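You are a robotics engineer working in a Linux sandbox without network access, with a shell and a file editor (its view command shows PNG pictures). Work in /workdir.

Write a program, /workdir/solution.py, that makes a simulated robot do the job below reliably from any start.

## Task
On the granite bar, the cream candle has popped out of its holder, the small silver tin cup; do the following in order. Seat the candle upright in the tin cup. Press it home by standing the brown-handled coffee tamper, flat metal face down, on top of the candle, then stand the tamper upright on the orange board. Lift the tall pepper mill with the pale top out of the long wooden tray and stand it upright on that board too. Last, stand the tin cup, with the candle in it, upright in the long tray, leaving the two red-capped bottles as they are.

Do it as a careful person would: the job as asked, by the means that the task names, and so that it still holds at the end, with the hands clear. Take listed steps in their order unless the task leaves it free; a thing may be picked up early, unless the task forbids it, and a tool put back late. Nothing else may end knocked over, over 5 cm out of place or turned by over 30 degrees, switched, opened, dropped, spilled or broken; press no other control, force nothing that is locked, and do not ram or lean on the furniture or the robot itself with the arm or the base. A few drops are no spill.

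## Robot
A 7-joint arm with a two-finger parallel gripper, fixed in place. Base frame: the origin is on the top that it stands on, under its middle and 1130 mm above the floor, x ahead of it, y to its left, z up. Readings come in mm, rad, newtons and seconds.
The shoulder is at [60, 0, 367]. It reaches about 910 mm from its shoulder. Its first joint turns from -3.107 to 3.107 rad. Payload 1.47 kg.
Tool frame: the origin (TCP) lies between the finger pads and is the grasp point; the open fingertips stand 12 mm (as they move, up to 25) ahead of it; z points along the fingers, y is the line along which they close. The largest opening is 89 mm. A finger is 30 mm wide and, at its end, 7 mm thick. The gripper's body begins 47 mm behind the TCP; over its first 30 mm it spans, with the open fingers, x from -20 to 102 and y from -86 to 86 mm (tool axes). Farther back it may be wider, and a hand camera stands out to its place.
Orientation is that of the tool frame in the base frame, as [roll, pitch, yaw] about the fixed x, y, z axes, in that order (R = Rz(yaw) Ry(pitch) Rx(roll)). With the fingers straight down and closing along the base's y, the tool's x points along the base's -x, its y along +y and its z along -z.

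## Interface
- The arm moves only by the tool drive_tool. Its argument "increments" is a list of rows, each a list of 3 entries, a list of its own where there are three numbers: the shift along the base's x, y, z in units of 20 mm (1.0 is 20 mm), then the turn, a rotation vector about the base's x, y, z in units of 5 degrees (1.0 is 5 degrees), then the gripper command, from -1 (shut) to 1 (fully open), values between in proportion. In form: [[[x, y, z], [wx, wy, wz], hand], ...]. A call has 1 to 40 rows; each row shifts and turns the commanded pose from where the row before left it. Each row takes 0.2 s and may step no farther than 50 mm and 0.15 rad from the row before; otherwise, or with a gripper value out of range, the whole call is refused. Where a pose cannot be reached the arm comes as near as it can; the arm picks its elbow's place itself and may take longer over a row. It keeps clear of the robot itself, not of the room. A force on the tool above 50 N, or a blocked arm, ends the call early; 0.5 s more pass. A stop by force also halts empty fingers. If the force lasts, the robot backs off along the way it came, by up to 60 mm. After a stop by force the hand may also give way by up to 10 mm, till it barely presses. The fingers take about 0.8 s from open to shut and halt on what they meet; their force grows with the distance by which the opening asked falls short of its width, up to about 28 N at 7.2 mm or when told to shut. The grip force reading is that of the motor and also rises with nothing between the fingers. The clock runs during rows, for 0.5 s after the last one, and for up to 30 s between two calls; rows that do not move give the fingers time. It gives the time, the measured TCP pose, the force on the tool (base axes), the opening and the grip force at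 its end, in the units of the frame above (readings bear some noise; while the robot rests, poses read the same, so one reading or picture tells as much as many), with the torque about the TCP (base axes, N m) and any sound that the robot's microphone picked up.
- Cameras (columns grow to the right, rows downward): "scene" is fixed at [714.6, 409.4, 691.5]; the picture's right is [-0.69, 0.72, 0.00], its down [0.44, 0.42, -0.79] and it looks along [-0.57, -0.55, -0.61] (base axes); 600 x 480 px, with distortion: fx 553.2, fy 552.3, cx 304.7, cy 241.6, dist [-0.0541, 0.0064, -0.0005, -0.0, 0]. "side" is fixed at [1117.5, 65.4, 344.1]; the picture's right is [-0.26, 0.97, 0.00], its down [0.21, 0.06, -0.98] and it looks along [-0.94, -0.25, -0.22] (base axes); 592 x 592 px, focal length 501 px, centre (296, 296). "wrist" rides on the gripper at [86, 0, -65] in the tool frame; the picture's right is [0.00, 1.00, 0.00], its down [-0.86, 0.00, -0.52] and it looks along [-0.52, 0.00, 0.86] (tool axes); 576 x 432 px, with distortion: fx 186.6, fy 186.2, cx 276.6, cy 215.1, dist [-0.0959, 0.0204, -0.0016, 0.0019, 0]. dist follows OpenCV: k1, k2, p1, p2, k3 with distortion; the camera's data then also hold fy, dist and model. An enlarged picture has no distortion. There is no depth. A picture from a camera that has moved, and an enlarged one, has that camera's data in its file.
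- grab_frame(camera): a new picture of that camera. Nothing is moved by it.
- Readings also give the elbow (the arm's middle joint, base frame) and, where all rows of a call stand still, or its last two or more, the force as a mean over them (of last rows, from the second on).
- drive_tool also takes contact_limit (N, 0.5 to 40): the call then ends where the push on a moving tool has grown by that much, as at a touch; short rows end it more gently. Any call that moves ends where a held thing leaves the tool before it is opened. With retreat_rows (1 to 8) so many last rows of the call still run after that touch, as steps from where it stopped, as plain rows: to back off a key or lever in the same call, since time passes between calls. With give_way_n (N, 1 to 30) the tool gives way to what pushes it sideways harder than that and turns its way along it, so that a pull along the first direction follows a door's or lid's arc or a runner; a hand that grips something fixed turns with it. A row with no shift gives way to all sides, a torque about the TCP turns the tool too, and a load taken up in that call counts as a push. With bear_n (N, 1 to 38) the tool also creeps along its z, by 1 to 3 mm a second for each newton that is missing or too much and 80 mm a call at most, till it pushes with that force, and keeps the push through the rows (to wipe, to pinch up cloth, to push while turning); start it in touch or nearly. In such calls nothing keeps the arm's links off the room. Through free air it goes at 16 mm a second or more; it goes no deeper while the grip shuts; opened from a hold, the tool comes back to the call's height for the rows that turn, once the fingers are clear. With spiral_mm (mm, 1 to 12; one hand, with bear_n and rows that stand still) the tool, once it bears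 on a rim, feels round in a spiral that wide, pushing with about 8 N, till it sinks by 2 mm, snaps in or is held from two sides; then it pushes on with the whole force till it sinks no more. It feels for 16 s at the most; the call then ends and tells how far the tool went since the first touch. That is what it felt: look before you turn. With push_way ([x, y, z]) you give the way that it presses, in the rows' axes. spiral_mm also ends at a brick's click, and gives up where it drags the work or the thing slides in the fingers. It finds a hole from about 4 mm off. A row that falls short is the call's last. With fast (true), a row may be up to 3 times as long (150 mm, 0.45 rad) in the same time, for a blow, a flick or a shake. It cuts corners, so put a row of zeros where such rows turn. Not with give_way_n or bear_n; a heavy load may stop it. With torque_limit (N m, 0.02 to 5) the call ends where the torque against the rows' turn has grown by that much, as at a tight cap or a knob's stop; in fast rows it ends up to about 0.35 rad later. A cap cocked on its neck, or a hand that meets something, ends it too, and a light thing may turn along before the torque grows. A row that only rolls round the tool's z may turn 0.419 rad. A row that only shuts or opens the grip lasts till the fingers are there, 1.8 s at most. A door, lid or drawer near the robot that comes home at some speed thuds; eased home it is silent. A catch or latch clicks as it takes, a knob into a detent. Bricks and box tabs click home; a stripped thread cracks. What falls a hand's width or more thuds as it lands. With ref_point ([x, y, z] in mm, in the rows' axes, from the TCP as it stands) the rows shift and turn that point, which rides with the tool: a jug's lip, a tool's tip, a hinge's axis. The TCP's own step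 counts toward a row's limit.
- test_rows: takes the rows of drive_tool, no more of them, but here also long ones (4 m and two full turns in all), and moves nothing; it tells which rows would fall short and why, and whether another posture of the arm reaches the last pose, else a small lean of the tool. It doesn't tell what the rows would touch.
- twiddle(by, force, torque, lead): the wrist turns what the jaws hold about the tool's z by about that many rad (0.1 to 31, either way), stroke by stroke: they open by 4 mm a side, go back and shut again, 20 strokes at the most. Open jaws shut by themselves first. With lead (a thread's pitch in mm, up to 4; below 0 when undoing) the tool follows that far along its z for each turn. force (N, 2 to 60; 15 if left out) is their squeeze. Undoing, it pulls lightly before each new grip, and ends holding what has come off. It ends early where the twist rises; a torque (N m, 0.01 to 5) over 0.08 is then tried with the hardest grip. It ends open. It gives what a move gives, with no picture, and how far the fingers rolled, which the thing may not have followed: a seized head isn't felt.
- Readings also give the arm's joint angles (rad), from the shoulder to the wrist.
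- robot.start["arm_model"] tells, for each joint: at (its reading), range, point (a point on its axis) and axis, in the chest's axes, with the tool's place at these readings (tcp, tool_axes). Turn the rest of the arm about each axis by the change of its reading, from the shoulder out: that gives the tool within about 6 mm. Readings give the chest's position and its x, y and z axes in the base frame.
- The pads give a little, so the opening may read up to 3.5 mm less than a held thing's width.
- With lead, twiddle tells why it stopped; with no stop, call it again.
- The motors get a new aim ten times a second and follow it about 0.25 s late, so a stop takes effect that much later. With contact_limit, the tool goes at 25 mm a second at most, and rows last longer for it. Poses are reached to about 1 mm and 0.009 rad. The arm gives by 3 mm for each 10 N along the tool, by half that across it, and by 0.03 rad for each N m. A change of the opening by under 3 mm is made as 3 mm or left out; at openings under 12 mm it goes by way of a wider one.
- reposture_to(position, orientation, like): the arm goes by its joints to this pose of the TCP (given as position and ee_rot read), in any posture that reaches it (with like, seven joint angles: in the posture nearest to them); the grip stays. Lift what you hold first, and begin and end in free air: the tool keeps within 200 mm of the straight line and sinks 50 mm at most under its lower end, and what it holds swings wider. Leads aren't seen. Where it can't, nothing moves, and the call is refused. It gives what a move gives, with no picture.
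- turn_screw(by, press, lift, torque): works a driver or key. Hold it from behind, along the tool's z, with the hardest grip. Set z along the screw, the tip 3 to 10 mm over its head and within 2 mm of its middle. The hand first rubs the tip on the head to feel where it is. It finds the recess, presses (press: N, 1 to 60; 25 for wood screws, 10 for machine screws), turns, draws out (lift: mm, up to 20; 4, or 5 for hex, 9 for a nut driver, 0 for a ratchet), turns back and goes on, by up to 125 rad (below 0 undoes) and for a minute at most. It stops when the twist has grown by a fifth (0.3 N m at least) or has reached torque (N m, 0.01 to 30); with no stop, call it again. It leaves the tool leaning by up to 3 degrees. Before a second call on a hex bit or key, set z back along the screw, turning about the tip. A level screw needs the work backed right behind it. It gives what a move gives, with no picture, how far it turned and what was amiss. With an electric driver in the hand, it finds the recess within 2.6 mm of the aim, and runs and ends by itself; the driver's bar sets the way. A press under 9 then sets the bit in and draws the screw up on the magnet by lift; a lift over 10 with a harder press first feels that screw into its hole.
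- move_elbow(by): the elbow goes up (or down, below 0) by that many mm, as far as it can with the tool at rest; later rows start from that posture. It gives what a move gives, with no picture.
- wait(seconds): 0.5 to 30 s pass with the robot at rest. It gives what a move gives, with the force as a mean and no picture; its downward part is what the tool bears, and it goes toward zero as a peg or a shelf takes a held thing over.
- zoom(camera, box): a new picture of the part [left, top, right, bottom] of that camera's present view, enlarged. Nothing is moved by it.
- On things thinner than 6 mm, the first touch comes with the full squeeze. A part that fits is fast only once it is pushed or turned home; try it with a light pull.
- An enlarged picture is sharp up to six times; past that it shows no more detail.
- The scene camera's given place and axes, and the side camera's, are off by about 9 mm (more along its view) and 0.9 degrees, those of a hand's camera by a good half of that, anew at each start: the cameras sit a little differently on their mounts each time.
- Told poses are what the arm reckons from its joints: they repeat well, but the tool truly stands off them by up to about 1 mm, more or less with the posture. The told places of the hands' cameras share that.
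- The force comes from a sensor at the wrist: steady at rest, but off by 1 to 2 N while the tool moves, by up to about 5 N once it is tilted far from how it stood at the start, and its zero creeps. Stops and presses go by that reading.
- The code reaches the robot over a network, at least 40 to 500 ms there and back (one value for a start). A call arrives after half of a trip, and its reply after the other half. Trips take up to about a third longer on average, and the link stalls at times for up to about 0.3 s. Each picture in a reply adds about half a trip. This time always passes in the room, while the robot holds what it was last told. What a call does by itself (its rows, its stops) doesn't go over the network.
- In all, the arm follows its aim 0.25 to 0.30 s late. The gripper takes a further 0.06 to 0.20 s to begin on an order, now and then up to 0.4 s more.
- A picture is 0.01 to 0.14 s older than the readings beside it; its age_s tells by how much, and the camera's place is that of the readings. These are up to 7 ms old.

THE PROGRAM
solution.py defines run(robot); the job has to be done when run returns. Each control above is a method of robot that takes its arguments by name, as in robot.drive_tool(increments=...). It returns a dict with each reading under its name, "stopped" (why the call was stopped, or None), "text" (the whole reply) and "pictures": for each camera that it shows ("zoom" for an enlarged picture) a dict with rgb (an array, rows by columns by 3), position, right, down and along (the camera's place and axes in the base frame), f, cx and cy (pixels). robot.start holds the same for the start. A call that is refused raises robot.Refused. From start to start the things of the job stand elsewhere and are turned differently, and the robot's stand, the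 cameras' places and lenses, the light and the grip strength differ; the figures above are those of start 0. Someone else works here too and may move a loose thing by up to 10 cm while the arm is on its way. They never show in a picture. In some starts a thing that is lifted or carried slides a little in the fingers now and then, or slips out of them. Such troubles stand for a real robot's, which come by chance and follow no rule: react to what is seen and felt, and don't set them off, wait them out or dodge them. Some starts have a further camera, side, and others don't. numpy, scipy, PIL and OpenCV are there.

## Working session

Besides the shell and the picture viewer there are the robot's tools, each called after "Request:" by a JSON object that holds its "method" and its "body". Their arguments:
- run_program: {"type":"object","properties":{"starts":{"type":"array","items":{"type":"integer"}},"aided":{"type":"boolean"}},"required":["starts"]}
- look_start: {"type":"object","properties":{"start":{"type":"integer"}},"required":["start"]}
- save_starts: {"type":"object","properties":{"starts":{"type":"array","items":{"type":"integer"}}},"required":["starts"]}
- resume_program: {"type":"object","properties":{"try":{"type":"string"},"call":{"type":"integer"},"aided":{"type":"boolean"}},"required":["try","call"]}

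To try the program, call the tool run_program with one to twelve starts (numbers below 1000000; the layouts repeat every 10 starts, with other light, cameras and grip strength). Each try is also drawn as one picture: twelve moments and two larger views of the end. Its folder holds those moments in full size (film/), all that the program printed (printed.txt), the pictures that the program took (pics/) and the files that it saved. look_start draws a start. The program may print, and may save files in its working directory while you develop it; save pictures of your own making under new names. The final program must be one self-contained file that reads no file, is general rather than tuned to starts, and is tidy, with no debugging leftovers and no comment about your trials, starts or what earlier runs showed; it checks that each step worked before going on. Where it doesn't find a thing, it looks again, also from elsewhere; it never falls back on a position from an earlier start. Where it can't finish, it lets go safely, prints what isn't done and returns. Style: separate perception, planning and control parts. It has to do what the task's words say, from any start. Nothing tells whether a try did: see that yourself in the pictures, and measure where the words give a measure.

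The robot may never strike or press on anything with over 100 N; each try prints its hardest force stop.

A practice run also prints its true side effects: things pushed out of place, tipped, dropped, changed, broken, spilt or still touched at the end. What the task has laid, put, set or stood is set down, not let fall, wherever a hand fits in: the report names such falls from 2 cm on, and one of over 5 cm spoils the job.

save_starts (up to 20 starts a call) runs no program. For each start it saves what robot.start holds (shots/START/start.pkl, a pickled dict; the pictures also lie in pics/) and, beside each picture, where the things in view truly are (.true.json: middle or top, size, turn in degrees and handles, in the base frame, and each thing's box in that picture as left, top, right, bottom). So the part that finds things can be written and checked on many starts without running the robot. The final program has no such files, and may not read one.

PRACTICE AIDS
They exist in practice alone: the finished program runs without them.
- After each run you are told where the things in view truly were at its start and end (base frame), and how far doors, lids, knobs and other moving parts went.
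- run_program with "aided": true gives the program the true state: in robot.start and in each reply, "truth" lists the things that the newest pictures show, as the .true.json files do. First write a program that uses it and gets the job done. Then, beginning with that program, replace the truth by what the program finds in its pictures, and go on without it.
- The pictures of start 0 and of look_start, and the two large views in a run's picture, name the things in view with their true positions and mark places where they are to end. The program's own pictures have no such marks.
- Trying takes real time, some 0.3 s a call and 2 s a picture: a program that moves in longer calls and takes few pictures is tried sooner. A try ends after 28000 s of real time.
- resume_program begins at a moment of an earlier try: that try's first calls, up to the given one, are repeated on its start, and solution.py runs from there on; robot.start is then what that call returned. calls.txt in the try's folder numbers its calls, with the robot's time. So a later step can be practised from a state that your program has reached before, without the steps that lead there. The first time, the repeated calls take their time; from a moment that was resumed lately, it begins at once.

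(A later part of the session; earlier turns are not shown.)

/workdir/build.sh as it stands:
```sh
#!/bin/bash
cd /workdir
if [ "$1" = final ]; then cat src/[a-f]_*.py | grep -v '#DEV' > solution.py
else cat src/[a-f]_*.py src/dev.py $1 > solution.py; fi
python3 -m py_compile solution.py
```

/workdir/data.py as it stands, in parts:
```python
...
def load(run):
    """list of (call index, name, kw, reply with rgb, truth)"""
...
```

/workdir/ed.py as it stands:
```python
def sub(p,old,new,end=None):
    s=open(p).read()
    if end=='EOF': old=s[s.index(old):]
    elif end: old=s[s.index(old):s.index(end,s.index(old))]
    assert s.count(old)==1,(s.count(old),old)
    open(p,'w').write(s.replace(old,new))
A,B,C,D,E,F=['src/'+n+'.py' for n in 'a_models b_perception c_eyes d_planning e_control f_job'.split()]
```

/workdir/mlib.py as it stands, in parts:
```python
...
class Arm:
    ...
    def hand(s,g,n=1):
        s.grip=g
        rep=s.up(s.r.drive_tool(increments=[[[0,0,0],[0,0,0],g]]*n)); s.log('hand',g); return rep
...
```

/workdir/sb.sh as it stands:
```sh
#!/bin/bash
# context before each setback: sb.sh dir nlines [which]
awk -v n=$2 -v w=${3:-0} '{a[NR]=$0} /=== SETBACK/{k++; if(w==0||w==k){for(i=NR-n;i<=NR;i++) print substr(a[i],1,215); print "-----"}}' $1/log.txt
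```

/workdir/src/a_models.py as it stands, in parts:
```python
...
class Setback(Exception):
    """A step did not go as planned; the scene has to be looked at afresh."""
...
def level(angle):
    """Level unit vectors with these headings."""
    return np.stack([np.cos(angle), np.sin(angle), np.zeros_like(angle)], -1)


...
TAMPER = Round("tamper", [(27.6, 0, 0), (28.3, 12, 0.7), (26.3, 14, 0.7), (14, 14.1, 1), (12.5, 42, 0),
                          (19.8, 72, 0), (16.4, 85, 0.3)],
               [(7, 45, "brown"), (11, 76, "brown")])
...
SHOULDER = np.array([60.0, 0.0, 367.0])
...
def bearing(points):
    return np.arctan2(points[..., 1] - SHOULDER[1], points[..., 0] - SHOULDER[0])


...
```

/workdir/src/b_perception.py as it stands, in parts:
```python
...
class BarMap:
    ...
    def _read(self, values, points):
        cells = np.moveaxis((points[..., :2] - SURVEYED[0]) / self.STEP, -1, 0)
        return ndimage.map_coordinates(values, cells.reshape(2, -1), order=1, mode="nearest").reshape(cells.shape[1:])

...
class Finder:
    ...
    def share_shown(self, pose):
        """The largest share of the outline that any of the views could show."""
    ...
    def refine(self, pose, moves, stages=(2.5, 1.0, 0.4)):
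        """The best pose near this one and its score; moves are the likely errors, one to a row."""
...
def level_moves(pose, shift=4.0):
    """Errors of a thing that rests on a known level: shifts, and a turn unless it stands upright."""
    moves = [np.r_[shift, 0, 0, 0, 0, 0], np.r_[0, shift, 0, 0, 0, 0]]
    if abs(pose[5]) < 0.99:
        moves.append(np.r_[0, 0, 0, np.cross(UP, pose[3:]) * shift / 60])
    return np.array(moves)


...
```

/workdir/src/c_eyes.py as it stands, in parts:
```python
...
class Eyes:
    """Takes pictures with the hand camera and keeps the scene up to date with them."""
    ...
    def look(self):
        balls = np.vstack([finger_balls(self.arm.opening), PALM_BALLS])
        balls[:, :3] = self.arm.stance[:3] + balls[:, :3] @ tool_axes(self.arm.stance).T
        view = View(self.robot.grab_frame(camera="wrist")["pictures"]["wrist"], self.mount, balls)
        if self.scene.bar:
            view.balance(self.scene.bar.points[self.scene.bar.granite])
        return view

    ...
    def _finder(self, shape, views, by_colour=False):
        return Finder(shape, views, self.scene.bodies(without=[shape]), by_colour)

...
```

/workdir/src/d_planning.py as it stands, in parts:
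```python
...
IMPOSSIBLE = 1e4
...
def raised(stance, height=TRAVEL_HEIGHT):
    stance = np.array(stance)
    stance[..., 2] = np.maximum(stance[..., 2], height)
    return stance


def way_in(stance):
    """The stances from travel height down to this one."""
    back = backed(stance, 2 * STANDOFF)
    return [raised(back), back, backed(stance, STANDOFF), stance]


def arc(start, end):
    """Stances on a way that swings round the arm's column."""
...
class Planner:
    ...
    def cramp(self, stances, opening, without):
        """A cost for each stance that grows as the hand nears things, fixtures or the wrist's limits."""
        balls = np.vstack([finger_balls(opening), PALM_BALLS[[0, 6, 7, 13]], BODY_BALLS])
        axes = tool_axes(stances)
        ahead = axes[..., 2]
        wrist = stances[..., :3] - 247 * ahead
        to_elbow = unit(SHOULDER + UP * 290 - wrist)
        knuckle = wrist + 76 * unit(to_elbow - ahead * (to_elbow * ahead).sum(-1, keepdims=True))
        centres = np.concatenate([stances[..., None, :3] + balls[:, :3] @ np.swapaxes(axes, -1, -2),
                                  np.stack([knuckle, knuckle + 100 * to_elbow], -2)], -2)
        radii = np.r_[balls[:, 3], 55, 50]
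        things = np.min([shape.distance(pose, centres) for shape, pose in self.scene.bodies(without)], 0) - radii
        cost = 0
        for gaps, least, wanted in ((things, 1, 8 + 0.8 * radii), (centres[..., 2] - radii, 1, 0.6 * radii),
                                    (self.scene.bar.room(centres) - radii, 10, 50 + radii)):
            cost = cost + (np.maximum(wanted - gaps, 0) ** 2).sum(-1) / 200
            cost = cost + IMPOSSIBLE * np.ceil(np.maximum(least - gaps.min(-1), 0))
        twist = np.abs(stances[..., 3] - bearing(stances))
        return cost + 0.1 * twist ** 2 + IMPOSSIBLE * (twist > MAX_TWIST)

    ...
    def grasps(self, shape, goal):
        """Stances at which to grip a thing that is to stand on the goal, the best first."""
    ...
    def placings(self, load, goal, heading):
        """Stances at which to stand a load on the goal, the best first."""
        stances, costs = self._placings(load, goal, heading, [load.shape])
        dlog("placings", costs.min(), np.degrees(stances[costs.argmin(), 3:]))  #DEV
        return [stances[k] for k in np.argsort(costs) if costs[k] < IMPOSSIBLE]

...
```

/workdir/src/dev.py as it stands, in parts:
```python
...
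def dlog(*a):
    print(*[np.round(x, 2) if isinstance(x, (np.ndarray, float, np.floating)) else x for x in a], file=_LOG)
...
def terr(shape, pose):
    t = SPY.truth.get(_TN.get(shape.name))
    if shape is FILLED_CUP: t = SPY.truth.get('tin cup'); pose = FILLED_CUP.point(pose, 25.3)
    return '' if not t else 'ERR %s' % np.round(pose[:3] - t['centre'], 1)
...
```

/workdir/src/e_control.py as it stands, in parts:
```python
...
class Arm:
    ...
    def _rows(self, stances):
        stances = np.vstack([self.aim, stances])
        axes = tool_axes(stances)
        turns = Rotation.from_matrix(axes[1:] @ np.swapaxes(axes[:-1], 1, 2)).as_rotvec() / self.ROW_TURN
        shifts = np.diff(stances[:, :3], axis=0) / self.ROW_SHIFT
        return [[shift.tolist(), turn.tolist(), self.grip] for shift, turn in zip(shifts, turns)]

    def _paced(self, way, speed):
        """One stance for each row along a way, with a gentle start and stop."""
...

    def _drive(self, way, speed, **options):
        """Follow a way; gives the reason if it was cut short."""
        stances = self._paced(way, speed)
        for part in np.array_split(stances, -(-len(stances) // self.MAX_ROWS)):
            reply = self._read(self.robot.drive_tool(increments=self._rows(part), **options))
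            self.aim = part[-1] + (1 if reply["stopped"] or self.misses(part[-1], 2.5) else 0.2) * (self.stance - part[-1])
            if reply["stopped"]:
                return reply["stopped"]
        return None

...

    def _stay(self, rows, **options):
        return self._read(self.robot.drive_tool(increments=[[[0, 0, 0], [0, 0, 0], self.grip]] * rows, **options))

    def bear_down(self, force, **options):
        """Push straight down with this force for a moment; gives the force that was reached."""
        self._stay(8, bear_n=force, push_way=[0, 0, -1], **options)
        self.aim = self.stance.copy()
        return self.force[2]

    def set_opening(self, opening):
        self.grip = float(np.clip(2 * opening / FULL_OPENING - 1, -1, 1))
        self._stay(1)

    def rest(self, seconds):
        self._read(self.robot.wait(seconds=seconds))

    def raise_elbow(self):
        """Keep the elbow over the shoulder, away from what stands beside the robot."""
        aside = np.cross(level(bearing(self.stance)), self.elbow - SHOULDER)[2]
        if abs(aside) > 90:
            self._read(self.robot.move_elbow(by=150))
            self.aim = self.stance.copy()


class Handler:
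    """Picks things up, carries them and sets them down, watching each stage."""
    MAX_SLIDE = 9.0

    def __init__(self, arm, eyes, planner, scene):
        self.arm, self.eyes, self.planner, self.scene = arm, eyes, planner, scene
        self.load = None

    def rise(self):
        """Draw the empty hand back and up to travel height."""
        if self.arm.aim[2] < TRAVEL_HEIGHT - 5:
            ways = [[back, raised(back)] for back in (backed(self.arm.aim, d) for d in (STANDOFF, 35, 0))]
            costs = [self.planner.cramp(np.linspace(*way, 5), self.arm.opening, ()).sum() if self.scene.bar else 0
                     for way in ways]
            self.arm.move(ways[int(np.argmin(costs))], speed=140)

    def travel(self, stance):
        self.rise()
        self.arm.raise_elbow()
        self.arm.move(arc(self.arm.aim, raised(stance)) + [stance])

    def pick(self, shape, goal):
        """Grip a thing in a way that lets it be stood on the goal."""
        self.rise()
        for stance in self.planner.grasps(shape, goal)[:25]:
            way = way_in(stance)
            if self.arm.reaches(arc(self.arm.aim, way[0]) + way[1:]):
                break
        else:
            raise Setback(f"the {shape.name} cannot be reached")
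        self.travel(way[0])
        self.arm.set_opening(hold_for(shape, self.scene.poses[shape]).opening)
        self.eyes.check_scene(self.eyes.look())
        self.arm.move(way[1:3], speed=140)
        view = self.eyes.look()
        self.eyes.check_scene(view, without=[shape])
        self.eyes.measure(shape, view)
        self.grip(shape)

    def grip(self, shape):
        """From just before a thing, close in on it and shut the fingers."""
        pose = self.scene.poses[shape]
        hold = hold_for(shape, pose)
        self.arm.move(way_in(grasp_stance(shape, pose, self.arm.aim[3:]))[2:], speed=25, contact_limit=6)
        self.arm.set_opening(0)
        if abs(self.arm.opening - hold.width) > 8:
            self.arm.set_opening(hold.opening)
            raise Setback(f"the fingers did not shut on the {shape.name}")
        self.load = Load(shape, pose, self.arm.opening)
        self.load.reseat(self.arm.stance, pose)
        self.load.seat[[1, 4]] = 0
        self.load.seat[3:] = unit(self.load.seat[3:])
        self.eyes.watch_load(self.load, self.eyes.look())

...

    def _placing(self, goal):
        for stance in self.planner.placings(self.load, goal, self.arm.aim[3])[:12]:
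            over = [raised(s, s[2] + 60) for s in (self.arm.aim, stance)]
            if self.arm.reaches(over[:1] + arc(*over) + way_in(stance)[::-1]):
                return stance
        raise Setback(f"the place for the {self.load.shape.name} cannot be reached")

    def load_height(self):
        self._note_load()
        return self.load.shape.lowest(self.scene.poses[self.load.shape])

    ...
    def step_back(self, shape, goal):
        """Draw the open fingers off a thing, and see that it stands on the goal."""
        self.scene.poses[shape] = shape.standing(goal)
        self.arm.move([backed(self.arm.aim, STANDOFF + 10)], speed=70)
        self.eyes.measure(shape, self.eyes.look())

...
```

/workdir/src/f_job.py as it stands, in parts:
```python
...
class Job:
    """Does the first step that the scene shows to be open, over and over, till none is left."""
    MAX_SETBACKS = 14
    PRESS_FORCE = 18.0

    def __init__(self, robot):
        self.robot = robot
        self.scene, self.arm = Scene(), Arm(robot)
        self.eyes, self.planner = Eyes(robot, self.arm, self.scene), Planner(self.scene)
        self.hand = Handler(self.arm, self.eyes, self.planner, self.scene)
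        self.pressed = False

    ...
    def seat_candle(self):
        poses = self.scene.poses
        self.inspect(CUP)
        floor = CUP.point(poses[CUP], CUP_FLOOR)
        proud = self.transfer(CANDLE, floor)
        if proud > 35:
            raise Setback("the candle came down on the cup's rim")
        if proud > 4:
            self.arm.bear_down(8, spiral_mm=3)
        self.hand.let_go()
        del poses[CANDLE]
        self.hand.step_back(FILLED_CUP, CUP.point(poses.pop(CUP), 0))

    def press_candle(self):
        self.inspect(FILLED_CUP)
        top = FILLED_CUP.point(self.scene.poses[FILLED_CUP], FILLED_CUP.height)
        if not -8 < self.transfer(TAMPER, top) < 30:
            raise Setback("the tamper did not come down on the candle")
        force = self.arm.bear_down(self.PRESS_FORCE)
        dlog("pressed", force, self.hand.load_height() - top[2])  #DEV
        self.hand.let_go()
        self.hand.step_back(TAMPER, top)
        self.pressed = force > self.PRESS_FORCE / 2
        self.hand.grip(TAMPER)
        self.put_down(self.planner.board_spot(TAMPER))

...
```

Request:
{"method": "run_program", "body": {"starts": [9,0,3,7], "aided": true}}

```text
start 9: the program ran to its end; ended at 330 s after 173 calls; force stops 0; side effects: none; picture: runs/008_start9/film.png
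truly, at the start (base frame, mm): candle middle [417.0, -36.0, 35.0], turned -32.0 degrees; tin cup middle [273.0, -3.0, 25.0], turned -9.0 degrees; tamper middle [400.0, 431.0, 43.0], turned 30.0 degrees; orange board middle [284.0, 197.0, 2.0], turned 111.0 degrees; pepper pot middle [271.0, -250.0, 136.0], turned 90.0 degrees; wooden tray middle [270.0, -330.0, 31.0], turned 90.0 degrees; microwave power dial middle [398.0, 471.0, 212.0], turned to 180.0 degrees (shut 0.0, open 180.0); microwave timer dial middle [398.0, 471.0, 106.0], turned to -0.0 degrees (shut 0.0, open 300.0); microwave door middle [159.0, 498.0, 154.0], turned to 0.0 degrees (shut 0.0, open 100.0); dark plate middle [125.0, 640.0, 303.0], turned 90.0 degrees
truly, at the end (base frame, mm): candle middle [274.0, -244.0, 51.0], turned -18.0 degrees; tin cup middle [274.0, -244.0, 38.0], turned 6.0 degrees; tamper middle [357.0, 262.0, 47.0], turned 60.0 degrees; orange board middle [284.0, 197.0, 2.0], turned 111.0 degrees; pepper pot middle [265.0, 191.0, 128.0], turned 89.0 degrees; wooden tray middle [270.0, -333.0, 31.0], turned 90.0 degrees; microwave power dial middle [398.0, 471.0, 212.0], turned to 180.0 degrees (shut 0.0, open 180.0); microwave door middle [159.0, 498.0, 154.0], turned to 0.0 degrees (shut 0.0, open 100.0); microwave timer dial middle [398.0, 471.0, 106.0], turned to -0.0 degrees (shut 0.0, open 300.0); rice packet middle [173.0, 640.0, 384.0], turned 0.0 degrees; dark plate middle [125.0, 640.0, 303.0], turned 90.0 degrees; salt packet middle [90.0, 640.0, 384.0], turned 0.0 degrees
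truly, parts that move: microwave power dial turns from 0 (shut) to 180 (open) degrees: 180 at the start, 180 to 180 on the way, 180 at the end; microwave timer dial turns from 0 (shut) to 300 (open) degrees: -0 at the start, -0 to -0 on the way, -0 at the end; microwave door turns from 0 (shut) to 100 (open) degrees: 0 at the start, 0 to 0 on the way, 0 at the end; bottle cooler right lid slides from 0 (shut) to 470 (open) mm: 0 at the start, 0 to 0 on the way, 0 at the end; bottle cooler left lid slides from 0 (shut) to 470 (open) mm: 460 at the start, 460 to 460 on the way, 460 at the end; microwave turntable turns from 0 (shut) to 90 (open) degrees: 0 at the start, 0 to 0 on the way, 0 at the end
The job is done.

start 0: the program ran to its end; ended at 325 s after 174 calls; force stops 0; side effects: none; picture: runs/008_start0/film.png
truly, at the start (base frame, mm): candle middle [435.0, -144.0, 35.0], turned -54.0 degrees; tin cup middle [219.0, -171.0, 25.0], turned -12.0 degrees; tamper middle [371.0, 135.0, 43.0], turned 56.0 degrees; orange board middle [340.0, -10.0, 2.0], turned 90.0 degrees; pepper pot middle [271.0, -400.0, 136.0], turned 90.0 degrees; wooden tray middle [270.0, -480.0, 31.0], turned 90.0 degrees; vinegar bottle middle [271.0, -495.0, 130.0], turned -105.0 degrees; straw mat middle [301.0, -468.0, 2.0], its own corners [[403.0, -703.0, 2.0], [401.0, -246.0, 2.0], [204.0, -237.0, 2.0], [206.0, -694.0, 2.0]], 100% lying open; vinegar bottle middle [271.0, -575.0, 130.0], turned -143.0 degrees
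truly, at the end (base frame, mm): candle middle [271.0, -395.0, 51.0], turned -21.0 degrees; tin cup middle [271.0, -395.0, 38.0], turned 21.0 degrees; tamper middle [430.0, 25.0, 47.0], turned 50.0 degrees; orange board middle [340.0, -10.0, 2.0], turned 90.0 degrees; pepper pot middle [318.0, -10.0, 128.0], turned 90.0 degrees; wooden tray middle [270.0, -481.0, 31.0], turned 90.0 degrees; microwave power dial middle [398.0, 321.0, 212.0], turned to 180.0 degrees (shut 0.0, open 180.0); microwave timer dial middle [398.0, 321.0, 106.0], turned to -0.0 degrees (shut 0.0, open 300.0); microwave door middle [159.0, 348.0, 154.0], turned to 0.0 degrees (shut 0.0, open 100.0); rice packet middle [173.0, 490.0, 384.0], turned 0.0 degrees; dark plate middle [125.0, 490.0, 303.0], turned 90.0 degrees; salt packet middle [90.0, 490.0, 384.0], turned 0.0 degrees
truly, parts that move: microwave power dial turns from 0 (shut) to 180 (open) degrees: 180 at the start, 180 to 180 on the way, 180 at the end; microwave timer dial turns from 0 (shut) to 300 (open) degrees: -0 at the start, -0 to -0 on the way, -0 at the end; microwave door turns from 0 (shut) to 100 (open) degrees: 0 at the start, 0 to 0 on the way, 0 at the end; bottle cooler right lid slides from 0 (shut) to 470 (open) mm: 0 at the start, 0 to 0 on the way, 0 at the end; bottle cooler left lid slides from 0 (shut) to 470 (open) mm: 460 at the start, 460 to 460 on the way, 460 at the end; microwave turntable turns from 0 (shut) to 90 (open) degrees: 0 at the start, 0 to 0 on the way, 0 at the end
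The job is done.

start 3: the program ran to its end; ended at 462 s after 285 calls; force stops 0; side effects: none; picture: runs/008_start3/film.png
truly, at the start (base frame, mm): candle middle [391.0, -143.0, 35.0], turned -54.0 degrees; tin cup middle [132.0, -199.0, 25.0], turned 60.0 degrees; tamper middle [371.0, 182.0, 43.0], turned 143.0 degrees; orange board middle [340.0, -10.0, 2.0], turned 90.0 degrees; pepper pot middle [274.0, -374.0, 136.0], turned -93.0 degrees; wooden tray middle [270.0, -480.0, 31.0], turned 90.0 degrees; microwave power dial middle [398.0, 321.0, 212.0], turned to 180.0 degrees (shut 0.0, open 180.0); microwave timer dial middle [398.0, 321.0, 106.0], turned to -0.0 degrees (shut 0.0, open 300.0)
truly, at the end (base frame, mm): candle middle [130.0, -201.0, 39.0], turned -64.0 degrees; tin cup middle [130.0, -200.0, 25.0], turned 59.0 degrees; tamper middle [428.0, 22.0, 47.0], turned 132.0 degrees; orange board middle [340.0, -10.0, 2.0], turned 90.0 degrees; pepper pot middle [301.0, -66.0, 128.0], turned -89.0 degrees; wooden tray middle [270.0, -480.0, 31.0], turned 90.0 degrees; microwave power dial middle [398.0, 321.0, 212.0], turned to 180.0 degrees (shut 0.0, open 180.0); microwave timer dial middle [398.0, 321.0, 106.0], turned to -0.0 degrees (shut 0.0, open 300.0); microwave door middle [159.0, 348.0, 154.0], turned to 0.0 degrees (shut 0.0, open 100.0); vinegar bottle middle [271.0, -495.0, 130.0], turned -105.0 degrees
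truly, parts that move: microwave power dial turns from 0 (shut) to 180 (open) degrees: 180 at the start, 180 to 180 on the way, 180 at the end; microwave timer dial turns from 0 (shut) to 300 (open) degrees: -0 at the start, -0 to -0 on the way, -0 at the end; microwave door turns from 0 (shut) to 100 (open) degrees: 0 at the start, 0 to 0 on the way, 0 at the end; bottle cooler right lid slides from 0 (shut) to 470 (open) mm: 0 at the start, 0 to 0 on the way, 0 at the end; bottle cooler left lid slides from 0 (shut) to 470 (open) mm: 460 at the start, 460 to 460 on the way, 460 at the end; microwave turntable turns from 0 (shut) to 90 (open) degrees: 0 at the start, 0 to 0 on the way, 0 at the end
Setback: stopped in row 15: the force on the tool changed by as much as was ask
Setback: the tamper slid in the fingers
Setback: the arm fell short of its aim
Setting it down where it is: the place for the pepper mill cannot be reached
Setback: the arm fell short of its aim
Setback: the arm fell short of its aim
Setback: the arm fell short of its aim
Not done: stand the pepper mill on the board; stand the cup in the tray

start 7: the program ran to its end; ended at 364 s after 205 calls; force stops 0; side effects: none; picture: runs/008_start7/film.png
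truly, at the start (base frame, mm): candle middle [450.0, -80.0, 35.0], turned 90.0 degrees; tin cup middle [461.0, -187.0, 25.0], turned -41.0 degrees; tamper middle [401.0, 313.0, 43.0], turned 59.0 degrees; orange board middle [371.0, 89.0, 2.0], turned -92.0 degrees; pepper pot middle [271.0, -300.0, 136.0], turned 90.0 degrees; wooden tray middle [270.0, -380.0, 31.0], turned 90.0 degrees; vinegar bottle middle [271.0, -395.0, 130.0], turned -105.0 degrees; straw mat middle [301.0, -368.0, 2.0], its own corners [[403.0, -603.0, 2.0], [401.0, -146.0, 2.0], [204.0, -137.0, 2.0], [206.0, -594.0, 2.0]], 100% lying open
truly, at the end (base frame, mm): candle middle [272.0, -294.0, 52.0], turned 89.0 degrees; tin cup middle [271.0, -294.0, 38.0], turned -41.0 degrees; tamper middle [441.0, 131.0, 47.0], turned 57.0 degrees; orange board middle [371.0, 89.0, 2.0], turned -92.0 degrees; pepper pot middle [326.0, 89.0, 128.0], turned 90.0 degrees; wooden tray middle [270.0, -381.0, 31.0], turned 90.0 degrees; microwave power dial middle [398.0, 421.0, 212.0], turned to 180.0 degrees (shut 0.0, open 180.0); microwave door middle [159.0, 448.0, 154.0], turned to 0.0 degrees (shut 0.0, open 100.0); microwave timer dial middle [398.0, 421.0, 106.0], turned to -0.0 degrees (shut 0.0, open 300.0); rice packet middle [173.0, 590.0, 384.0], turned 0.0 degrees; dark plate middle [125.0, 590.0, 303.0], turned 90.0 degrees; salt packet middle [90.0, 590.0, 384.0], turned 0.0 degrees
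truly, parts that move: microwave power dial turns from 0 (shut) to 180 (open) degrees: 180 at the start, 180 to 180 on the way, 180 at the end; microwave timer dial turns from 0 (shut) to 300 (open) degrees: -0 at the start, -0 to -0 on the way, -0 at the end; microwave door turns from 0 (shut) to 100 (open) degrees: 0 at the start, 0 to 0 on the way, 0 at the end; bottle cooler right lid slides from 0 (shut) to 470 (open) mm: 0 at the start, 0 to 0 on the way, 0 at the end; bottle cooler left lid slides from 0 (shut) to 470 (open) mm: 460 at the start, 460 to 460 on the way, 460 at the end; microwave turntable turns from 0 (shut) to 90 (open) degrees: 0 at the start, 0 to 0 on the way, 0 at the end
Setback: the fingers did not shut on the candle
The job is done.
```

```bash
cd /workdir; ./sb.sh runs/008_start3 9 1 | cut -c1-170; ./sb.sh runs/008_start3 9 2 | cut -c1-150;  ./sb.sh runs/008_start3 12 3 | cut -c1-200; ./sb.sh runs/008_start3 8 4 | cut -c1-200;./sb.sh runs/008_start7 9 1| cut -c1-170; python3 - <<'E'
import pickle
r=pickle.load(open('runs/008_start3/rec.pkl','rb'))
for k in range(len(r)-32,len(r)):
    if isinstance(r[k][2],dict) and 'elbow' in r[k][2]: print(k,r[k][0],r[k][2]['position'], r[k][2]['joint angles'], r[k][2]['elbow'])
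E
```

```text
 #26 drive_ 11  t 79.6 [417.9, -188.7, 350.1] F [-0.1, -0.1, -0.3] w 88.8 0.0 
 #27 drive_ 1  t 80.9 [417.8, -188.7, 350.2] F [0.09, -0.19, -0.13] w 72.0 0.0 
  refit orange board 0.81 1.46 ERR [-1.4 -1.   0. ]
  refit candle 0.81 1.46 ERR [-1.   1.1  0. ]
  refit tin cup 0.62 2.96 ERR [-2.5 -0.1  0.3]
 #29 drive_ 10  t 84.0 [404.2, -166.7, 143.3] F [-0.2, -0.1, 0.1] w 72.0 0.0 
  refit candle 0.83 0.68 ERR [-0.2  0.6  0. ]
 #32 drive_ 18 {'contact_limit': 6} t 88.2 [395.8, -149.5, 91.8] F [0.7, 0.3, 0.7] w 72.0 0.1 ['stopped in row 15: the force on the tool changed by as much as was asked; 
      T candle [348.0, -175.0, 35.0] 0
=== SETBACK stopped in row 15: the force on the tool changed by as much as was asked; the commanded pose now lies on the row's line, as far along as the tool got
-----
      T tamper [430.0, 24.0, 47.0] 0
placings 0.66 [-60.12   0.    20.11]
 #158 test every row is in reach
 #159 drive_ 3  t 292.1 [427.6, 25.8, 84.9] F [0.2, 0.1, -3.4] w 39.2 27.9 
      T tamper [430.0, 24.0, 60.0] 0
load tamper -0.5 0.94 ERR [-0.6  0.8 -0.5]
 #161 drive_ 8  t 294.7 [379.4, -25.5, 84.8] F [1.9, 1.6, 3.0] w 39.2 27.8 
      T tamper [382.0, -28.0, 47.0] 0
load tamper 13.0 0.78 ERR [-0.9  1.2 12.4]
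=== SETBACK the tamper slid in the fingers
-----
  refit cup with the candle 0.46 2.92 ERR [-3.1 -1.8  0.3]
 #262 drive_ 9  t 447.1 [300.2, -74.9, 225.8] F [0.1, -0.2, -2.6] w 62.8 27.7 
      T pepper pot [301.0, -76.0, 139.0] 0
      T pepper pot [301.0, -75.0, 139.0] 0
load pepper mill 0.0 0.73 ERR [-1.5 -0.   0.4]
  refit orange board 0.75 1.38 ERR [-2.   0.8  0. ]
  refit tamper 0.77 0.48 ERR [-0.1 -0.1 -0.5]
  refit cup with the candle 0.48 2.36 ERR [-2.7 -1.3  0.3]
 #264 drive_ 7  t 448.8 [300.9, -67.0, 226.0] F [0.3, -0.1, -2.2] w 62.8 27.2 ["out of reach, approached as far as the arm can: row 2 (row 2: the arm would meet the robot's body; short by 11"]
      T pepper pot [302.0, -68.0, 140.0] 0
 #265 drive_ 8  t 449.9 [301.8, -65.6, 226.4] F [0.4, -0.1, -2.3] w 62.8 27.4 ["out of reach, approached as far as the arm can: row 2 (row 2: the arm would meet the robot's body; short by 9."]
      T pepper pot [302.0, -66.0, 140.0] 0
=== SETBACK the arm fell short of its aim
-----
 #276 test would fall short: row 1, 2, 3, 4, 5, 6 (row 1: the arm would meet the robot's body; short by 59.0 mm and 0.0 rad; another posture of the arm reaches t
 #277 test would fall short: row 1, 2, 3, 4, 5, 6 (row 1: the arm would meet the robot's body; short by 59.0 mm and 0.0 rad; another posture of the arm reaches t
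 #278 drive_ 18 {'contact_limit': 4} t 454.2 [301.8, -65.9, 213.9] F [0.1, -0.1, -1.9] w 62.8 27.8 ['stopped in row 8: the force on the tool changed by as much as was asked; the commanded pose now lie
      T pepper pot [302.0, -66.0, 128.0] 0
 #279 drive_ 1  t 455.6 [301.9, -66.0, 213.9] F [0.24, 0.01, 0.02] w 83.2 0.1 
      T pepper pot [301.0, -66.0, 128.0] 0
 #280 drive_ 7  t 456.7 [301.6, -66.1, 224.4] F [0.5, -0.2, 0.6] w 83.2 0.0 ["out of reach, approached as far as the arm can: row 2 (row 2: the arm would meet the robot's body; short by 25"]
 #281 drive_ 15  t 457.9 [302.2, -65.9, 226.6] F [0.4, -0.2, 0.5] w 83.2 0.1 ["out of reach, approached as far as the arm can: row 2 (row 2: the arm would meet the robot's body; short by 9."]
=== SETBACK the arm fell short of its aim
-----
  refit tin cup 0.66 2.46 ERR [-1.4  2.4  0.3]
 #30 drive_ 10  t 91.4 [449.6, -80.5, 148.1] F [0.4, 0.6, 0.3] w 72.1 0.1 
  refit orange board 0.76 2.01 ERR [-1.6 -1.4  0. ]
  refit tin cup 0.69 0.1 ERR [-0.4  0.2  0.3]
  refit candle 0.77 0.96 ERR [-0.6  0.4  0. ]
 #33 drive_ 18 {'contact_limit': 6} t 96.2 [450.1, -79.6, 74.2] F [0.4, 0.5, 0.3] w 72.1 0.0 
      T candle [402.0, -49.0, 35.0] 0
 #34 drive_ 1  t 97.9 [450.1, -79.6, 74.3] F [0.39, 0.61, 0.31] w 0.0 18.3 
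 #35 drive_ 1  t 99.6 [450.1, -79.5, 74.2] F [0.42, 0.63, 0.28] w 71.6 0.0 
=== SETBACK the fingers did not shut on the candle
-----
254 drive_tool [273.5, -373.3, 288.5] [-1.773, -0.113, 0.705, 2.251, 0.089, 0.979, -0.6] [92.0, -13.0, 662.8]
256 drive_tool [282.5, -291.1, 289.0] [-1.66, -0.393, 0.695, 2.452, 0.295, 1.023, -0.658] [100.0, 71.9, 653.0]
258 drive_tool [282.9, -290.7, 225.9] [-1.665, -0.258, 0.749, 2.557, 0.248, 0.789, -0.604] [98.9, 34.1, 660.2]
260 drive_tool [294.1, -168.3, 226.1] [-1.354, -0.644, 0.763, 2.784, 0.545, 0.93, -0.583] [63.9, 149.9, 624.0]
262 drive_tool [300.2, -74.9, 225.8] [-0.99, -0.84, 0.744, 2.885, 0.62, 1.037, -0.358] [-16.2, 180.1, 591.0]
264 drive_tool [300.9, -67.0, 226.0] [-0.944, -0.841, 0.73, 2.889, 0.611, 1.038, -0.311] [-24.0, 176.2, 591.1]
265 drive_tool [301.8, -65.6, 226.4] [-0.942, -0.843, 0.731, 2.889, 0.613, 1.038, -0.307] [-24.8, 175.9, 591.1]
278 drive_tool [301.8, -65.9, 213.9] [-0.946, -0.799, 0.754, 2.902, 0.63, 0.988, -0.304] [-18.0, 170.1, 599.0]
279 drive_tool [301.9, -66.0, 213.9] [-0.946, -0.798, 0.754, 2.902, 0.63, 0.988, -0.304] [-18.0, 170.1, 599.0]
280 drive_tool [301.6, -66.1, 224.4] [-0.942, -0.827, 0.726, 2.889, 0.609, 1.031, -0.3] [-23.0, 173.2, 594.0]
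281 drive_tool [302.2, -65.9, 226.6] [-0.942, -0.829, 0.724, 2.883, 0.606, 1.038, -0.297] [-22.9, 174.1, 593.9]
282 drive_tool [302.2, -65.9, 226.5] [-0.942, -0.829, 0.724, 2.883, 0.606, 1.038, -0.297] [-22.9, 174.1, 593.9]
283 drive_tool [302.2, -65.9, 226.5] [-0.942, -0.829, 0.724, 2.883, 0.606, 1.038, -0.297] [-22.9, 174.1, 593.9]
284 drive_tool [302.2, -65.9, 226.5] [-0.942, -0.829, 0.724, 2.883, 0.606, 1.038, -0.297] [-22.9, 174.1, 593.9]
285 drive_tool [302.2, -65.9, 226.5] [-0.942, -0.829, 0.724, 2.883, 0.606, 1.038, -0.297] [-22.9, 174.1, 593.9]
```

```bash
cd /workdir && grep -B4 "^pressed" runs/008_start*/log.txt | grep -v "T tin" | cut -c15-190; grep -h -B3 -A1 "spiral" runs/008_start*/log.txt | grep "T candle\|spiral"| cut -c1-200
```

```text
0/log.txt-      T tamper [219.0, -171.0, 118.0] 4
0/log.txt- #82 drive_ 8 {'bear_n': 18.0, 'push_way': [0, 0, -1]} t 175.8 [220.0, -173.1, 146.9] F [-0.87, 1.21, 12.76] w 39.2 27.3 
0/log.txt-      T candle [219.0, -173.0, 40.0] 3
0/log.txt-      T tamper [221.0, -172.0, 117.0] 3
0/log.txt:pressed 12.76 0.49

3/log.txt-      T tamper [128.0, -197.0, 127.0] 0
3/log.txt- #111 drive_ 8 {'bear_n': 18.0, 'push_way': [0, 0, -1]} t 223.5 [128.0, -197.1, 141.0] F [-0.91, 1.27, 7.57] w 39.2 27.4 
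3/log.txt-      T candle [130.0, -200.0, 39.0] 1
3/log.txt-      T tamper [128.0, -198.0, 117.0] 1
3/log.txt:pressed 7.57 0.1

3/log.txt-      T tamper [129.0, -201.0, 117.0] 1
3/log.txt- #211 drive_ 8 {'bear_n': 18.0, 'push_way': [0, 0, -1]} t 374.7 [129.5, -201.8, 143.8] F [-0.82, 2.35, 14.03] w 39.2 27.7 
3/log.txt-      T candle [130.0, -201.0, 39.0] 2
3/log.txt-      T tamper [130.0, -203.0, 117.0] 2
3/log.txt:pressed 14.03 -0.32

7/log.txt- #113 drive_ 8 {'bear_n': 18.0, 'push_way': [0, 0, -1]} t 230.7 [464.8, -187.2, 147.2] F [-2.41, 2.7, 12.98] w 39.2 26.6 
7/log.txt-      T candle [462.0, -188.0, 39.0] 2
7/log.txt-      T tamper [463.0, -188.0, 117.0] 2
7/log.txt:pressed 12.98 1.33

9/log.txt-      T tamper [274.0, -2.0, 117.0] 0
9/log.txt- #77 drive_ 8 {'bear_n': 18.0, 'push_way': [0, 0, -1]} t 178.4 [275.5, -1.8, 142.0] F [-2.5, 1.32, 14.06] w 39.1 27.9 
9/log.txt-      T candle [274.0, -3.0, 39.0] 1
9/log.txt-      T tamper [276.0, -3.0, 117.0] 1
9/log.txt:pressed 14.06 -0.09
      T candle [219.0, -171.0, 60.0] 0
 #45 drive_ 8 {'bear_n': 8, 'push_way': [0, 0, -1], 'spiral_mm': 3} t 117.2 [220.5, -172.2, 77.6] F [-0.18, 0.53, 4.82] w 43.5 27.8 ['the tool went since the first touch: [0.0, 0.0, -18.9]', 'stopped 
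      T candle [219.0, -171.0, 39.0] 0
      T candle [133.0, -199.0, 61.0] 0
 #71 drive_ 8 {'bear_n': 8, 'push_way': [0, 0, -1], 'spiral_mm': 3} t 165.1 [129.2, -199.6, 88.1] F [0.06, 0.48, 4.98] w 44.0 27.6 ['the tool went since the first touch: [-4.0, 0.1, -10.4]', 'stopped 
      T candle [129.0, -199.0, 50.0] 0
      T candle [462.0, -187.0, 60.0] 0
 #73 drive_ 8 {'bear_n': 8, 'push_way': [0, 0, -1], 'spiral_mm': 3} t 174.8 [461.1, -186.8, 77.8] F [-0.26, 0.74, 4.46] w 43.5 26.1 ['the tool went since the first touch: [0.0, 0.3, -18.2]', 'stopped 
      T candle [462.0, -187.0, 39.0] 0
      T candle [274.0, -3.0, 60.0] 0
 #43 drive_ 8 {'bear_n': 8, 'push_way': [0, 0, -1], 'spiral_mm': 3} t 122.5 [275.7, -3.6, 77.9] F [-0.25, 0.55, 3.78] w 44.1 27.8 ['the tool went since the first touch: [-0.1, -0.2, -20.1]', 'stopped 
      T candle [274.0, -3.0, 39.0] 1
```

```bash
cd /workdir && grep -h "heard" runs/*/log.txt | sed 's/.*heard/heard/' | cut -c1-60 | sort | uniq -c; python3 - <<'X'
from ed import *
sub(E,'    def _drive(self','''    def _drive(self, stances, **options):
        """Go through stances, a row for each; gives those that were not reached, and why if it was a stop."""
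        while len(stances):
            part = stances[:self.MAX_ROWS]
            stop = self._read(self.robot.drive_tool(increments=self._rows(part), **options))["stopped"]
            if stop or self._miss(part[-1]) > 2.5:
                self.aim = self.stance.copy()
                return stances[np.argmin(self._miss(part)):], stop
            self.aim, stances = part[-1] + 0.2 * (self.stance - part[-1]), stances[self.MAX_ROWS:]
        return stances, None

    def _miss(self, stances):
        return np.abs((self.stance - stances) * [1, 1, 1, 70, 70, 70]).max(-1)

    def first_in_reach(self, stances, way_to):
        """The first stance whose way the arm can follow, else the first that it reaches with its elbow elsewhere."""
        awkward = []
        for stance in stances:
            verdict = self.robot.test_rows(increments=self._rows(way_to(stance)))
            if "would fall short" not in verdict:
                return stance
            if "another posture of the arm reaches" in verdict["text"]:
                awkward.append(stance)
        if not awkward:
            raise Setback("the hand finds no clear way to where it is needed")
        return awkward[0]

    def move(self, way, speed=180.0, **options):
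        """Follow a way to its end; where the arm falls short, shift the elbow and go on."""
        end = way[-1]
        for leeway in (70, 20, 0):
            self.raise_elbow(leeway)
            way, stop = self._drive(self._paced(way, speed), **options)
            if stop:
                raise Setback(stop.split(";")[0])
            if not len(way):
                return
        if self._miss(end) > 6:
            raise Setback("the arm fell short of its aim")

    def touch(self, stance, speed, force):
        """Move toward a stance until something is met; tells whether it was."""
        stop = self._drive(self._paced([stance], speed), contact_limit=force)[1]
        if stop and "force" not in stop:
            raise Setback(stop.split(";")[0])
        return bool(stop)

''','    def _stay')
sub(E,'    def bear_down','''    def bear_down(self, force):
        """Push straight down with this force for a moment; gives by how much the push grew."""
        before = self.force[2]
        self._stay(14, bear_n=force, push_way=[0, 0, -1])
        self.aim = self.stance.copy()
        return self.force[2] - before

''','    def set_opening')
sub(E,'    def rest(self','''    def raise_elbow(self, leeway):
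        """Keep the elbow over the arm's line, away from the stand's pole and from what is beside the robot."""
        if abs(np.cross(level(bearing(self.stance)), self.elbow - SHOULDER)[2]) > leeway:
            self._read(self.robot.move_elbow(by=150))
            self.aim = self.stance.copy()


''','class Handler')
sub(E,'''        self.rise()
        self.arm.raise_elbow()
''','''        self.rise()
''')
sub(E,'        for stance in self.planner.grasps(shape, goal)[:25]:','''        way = way_in(self.arm.first_in_reach(self.planner.grasps(shape, goal)[:25],
                                             lambda grasp: arc(self.arm.aim, way_in(grasp)[0]) + way_in(grasp)[1:]))
''','        self.travel(way[0])')
sub(E,'    def _placing(self, goal):','''    def _placing(self, goal):
        def way_to(stance):
            over = [raised(s, s[2] + 60) for s in (self.arm.aim, stance)]
            return over[:1] + arc(*over) + way_in(stance)[::-1]
        return self.arm.first_in_reach(self.planner.placings(self.load, goal, self.arm.aim[3])[:4], way_to)

''','    def load_height')
sub(E,"        self.arm.set_opening(0)\n","        self.eyes.dev_refit(shape, self.eyes.look())  #DEV\n        self.arm.set_opening(0)\n")
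sub(D,'''        return cost + 0.1 * twist ** 2 + IMPOSSIBLE''','''        folded = np.maximum(280 - np.linalg.norm((wrist - SHOULDER)[..., :2], axis=-1), 0)
        return cost + (folded / 55) ** 2 + 0.1 * twist ** 2 + IMPOSSIBLE''')
sub(F,"self.arm.bear_down(8, spiral_mm=3)","self.arm.bear_down(self.SEAT_FORCE)")
sub(F,"    PRESS_FORCE = 18.0","    SEAT_FORCE, PRESS_FORCE = 9.0, 25.0")
sub(F,'''        dlog("pressed", force, self.hand.load_height() - top[2])  #DEV
''','''        home = force > 0.6 * self.PRESS_FORCE and self.hand.load_height() < top[2] + 7
        dlog("pressed", force, self.hand.load_height() - top[2])  #DEV
''')
sub(F,'''        self.hand.step_back(TAMPER, top)
        self.pressed = force > self.PRESS_FORCE / 2
''','''        self.pressed = home
        self.hand.step_back(TAMPER, top)
''')
open('src/dev.py','a').write('''def _dev_refit(self, shape, view):
    f = self._finder(shape, [view]); k = self.scene.poses[shape]; p, s = f.refine(k, level_moves(k, 3))
    dlog("  pregrip", shape.name, s, np.linalg.norm(p - k), f.share_shown(k), terr(shape, k))
Eyes.dev_refit = _dev_refit
''')
X
./build.sh
```

```text
(no output)
```

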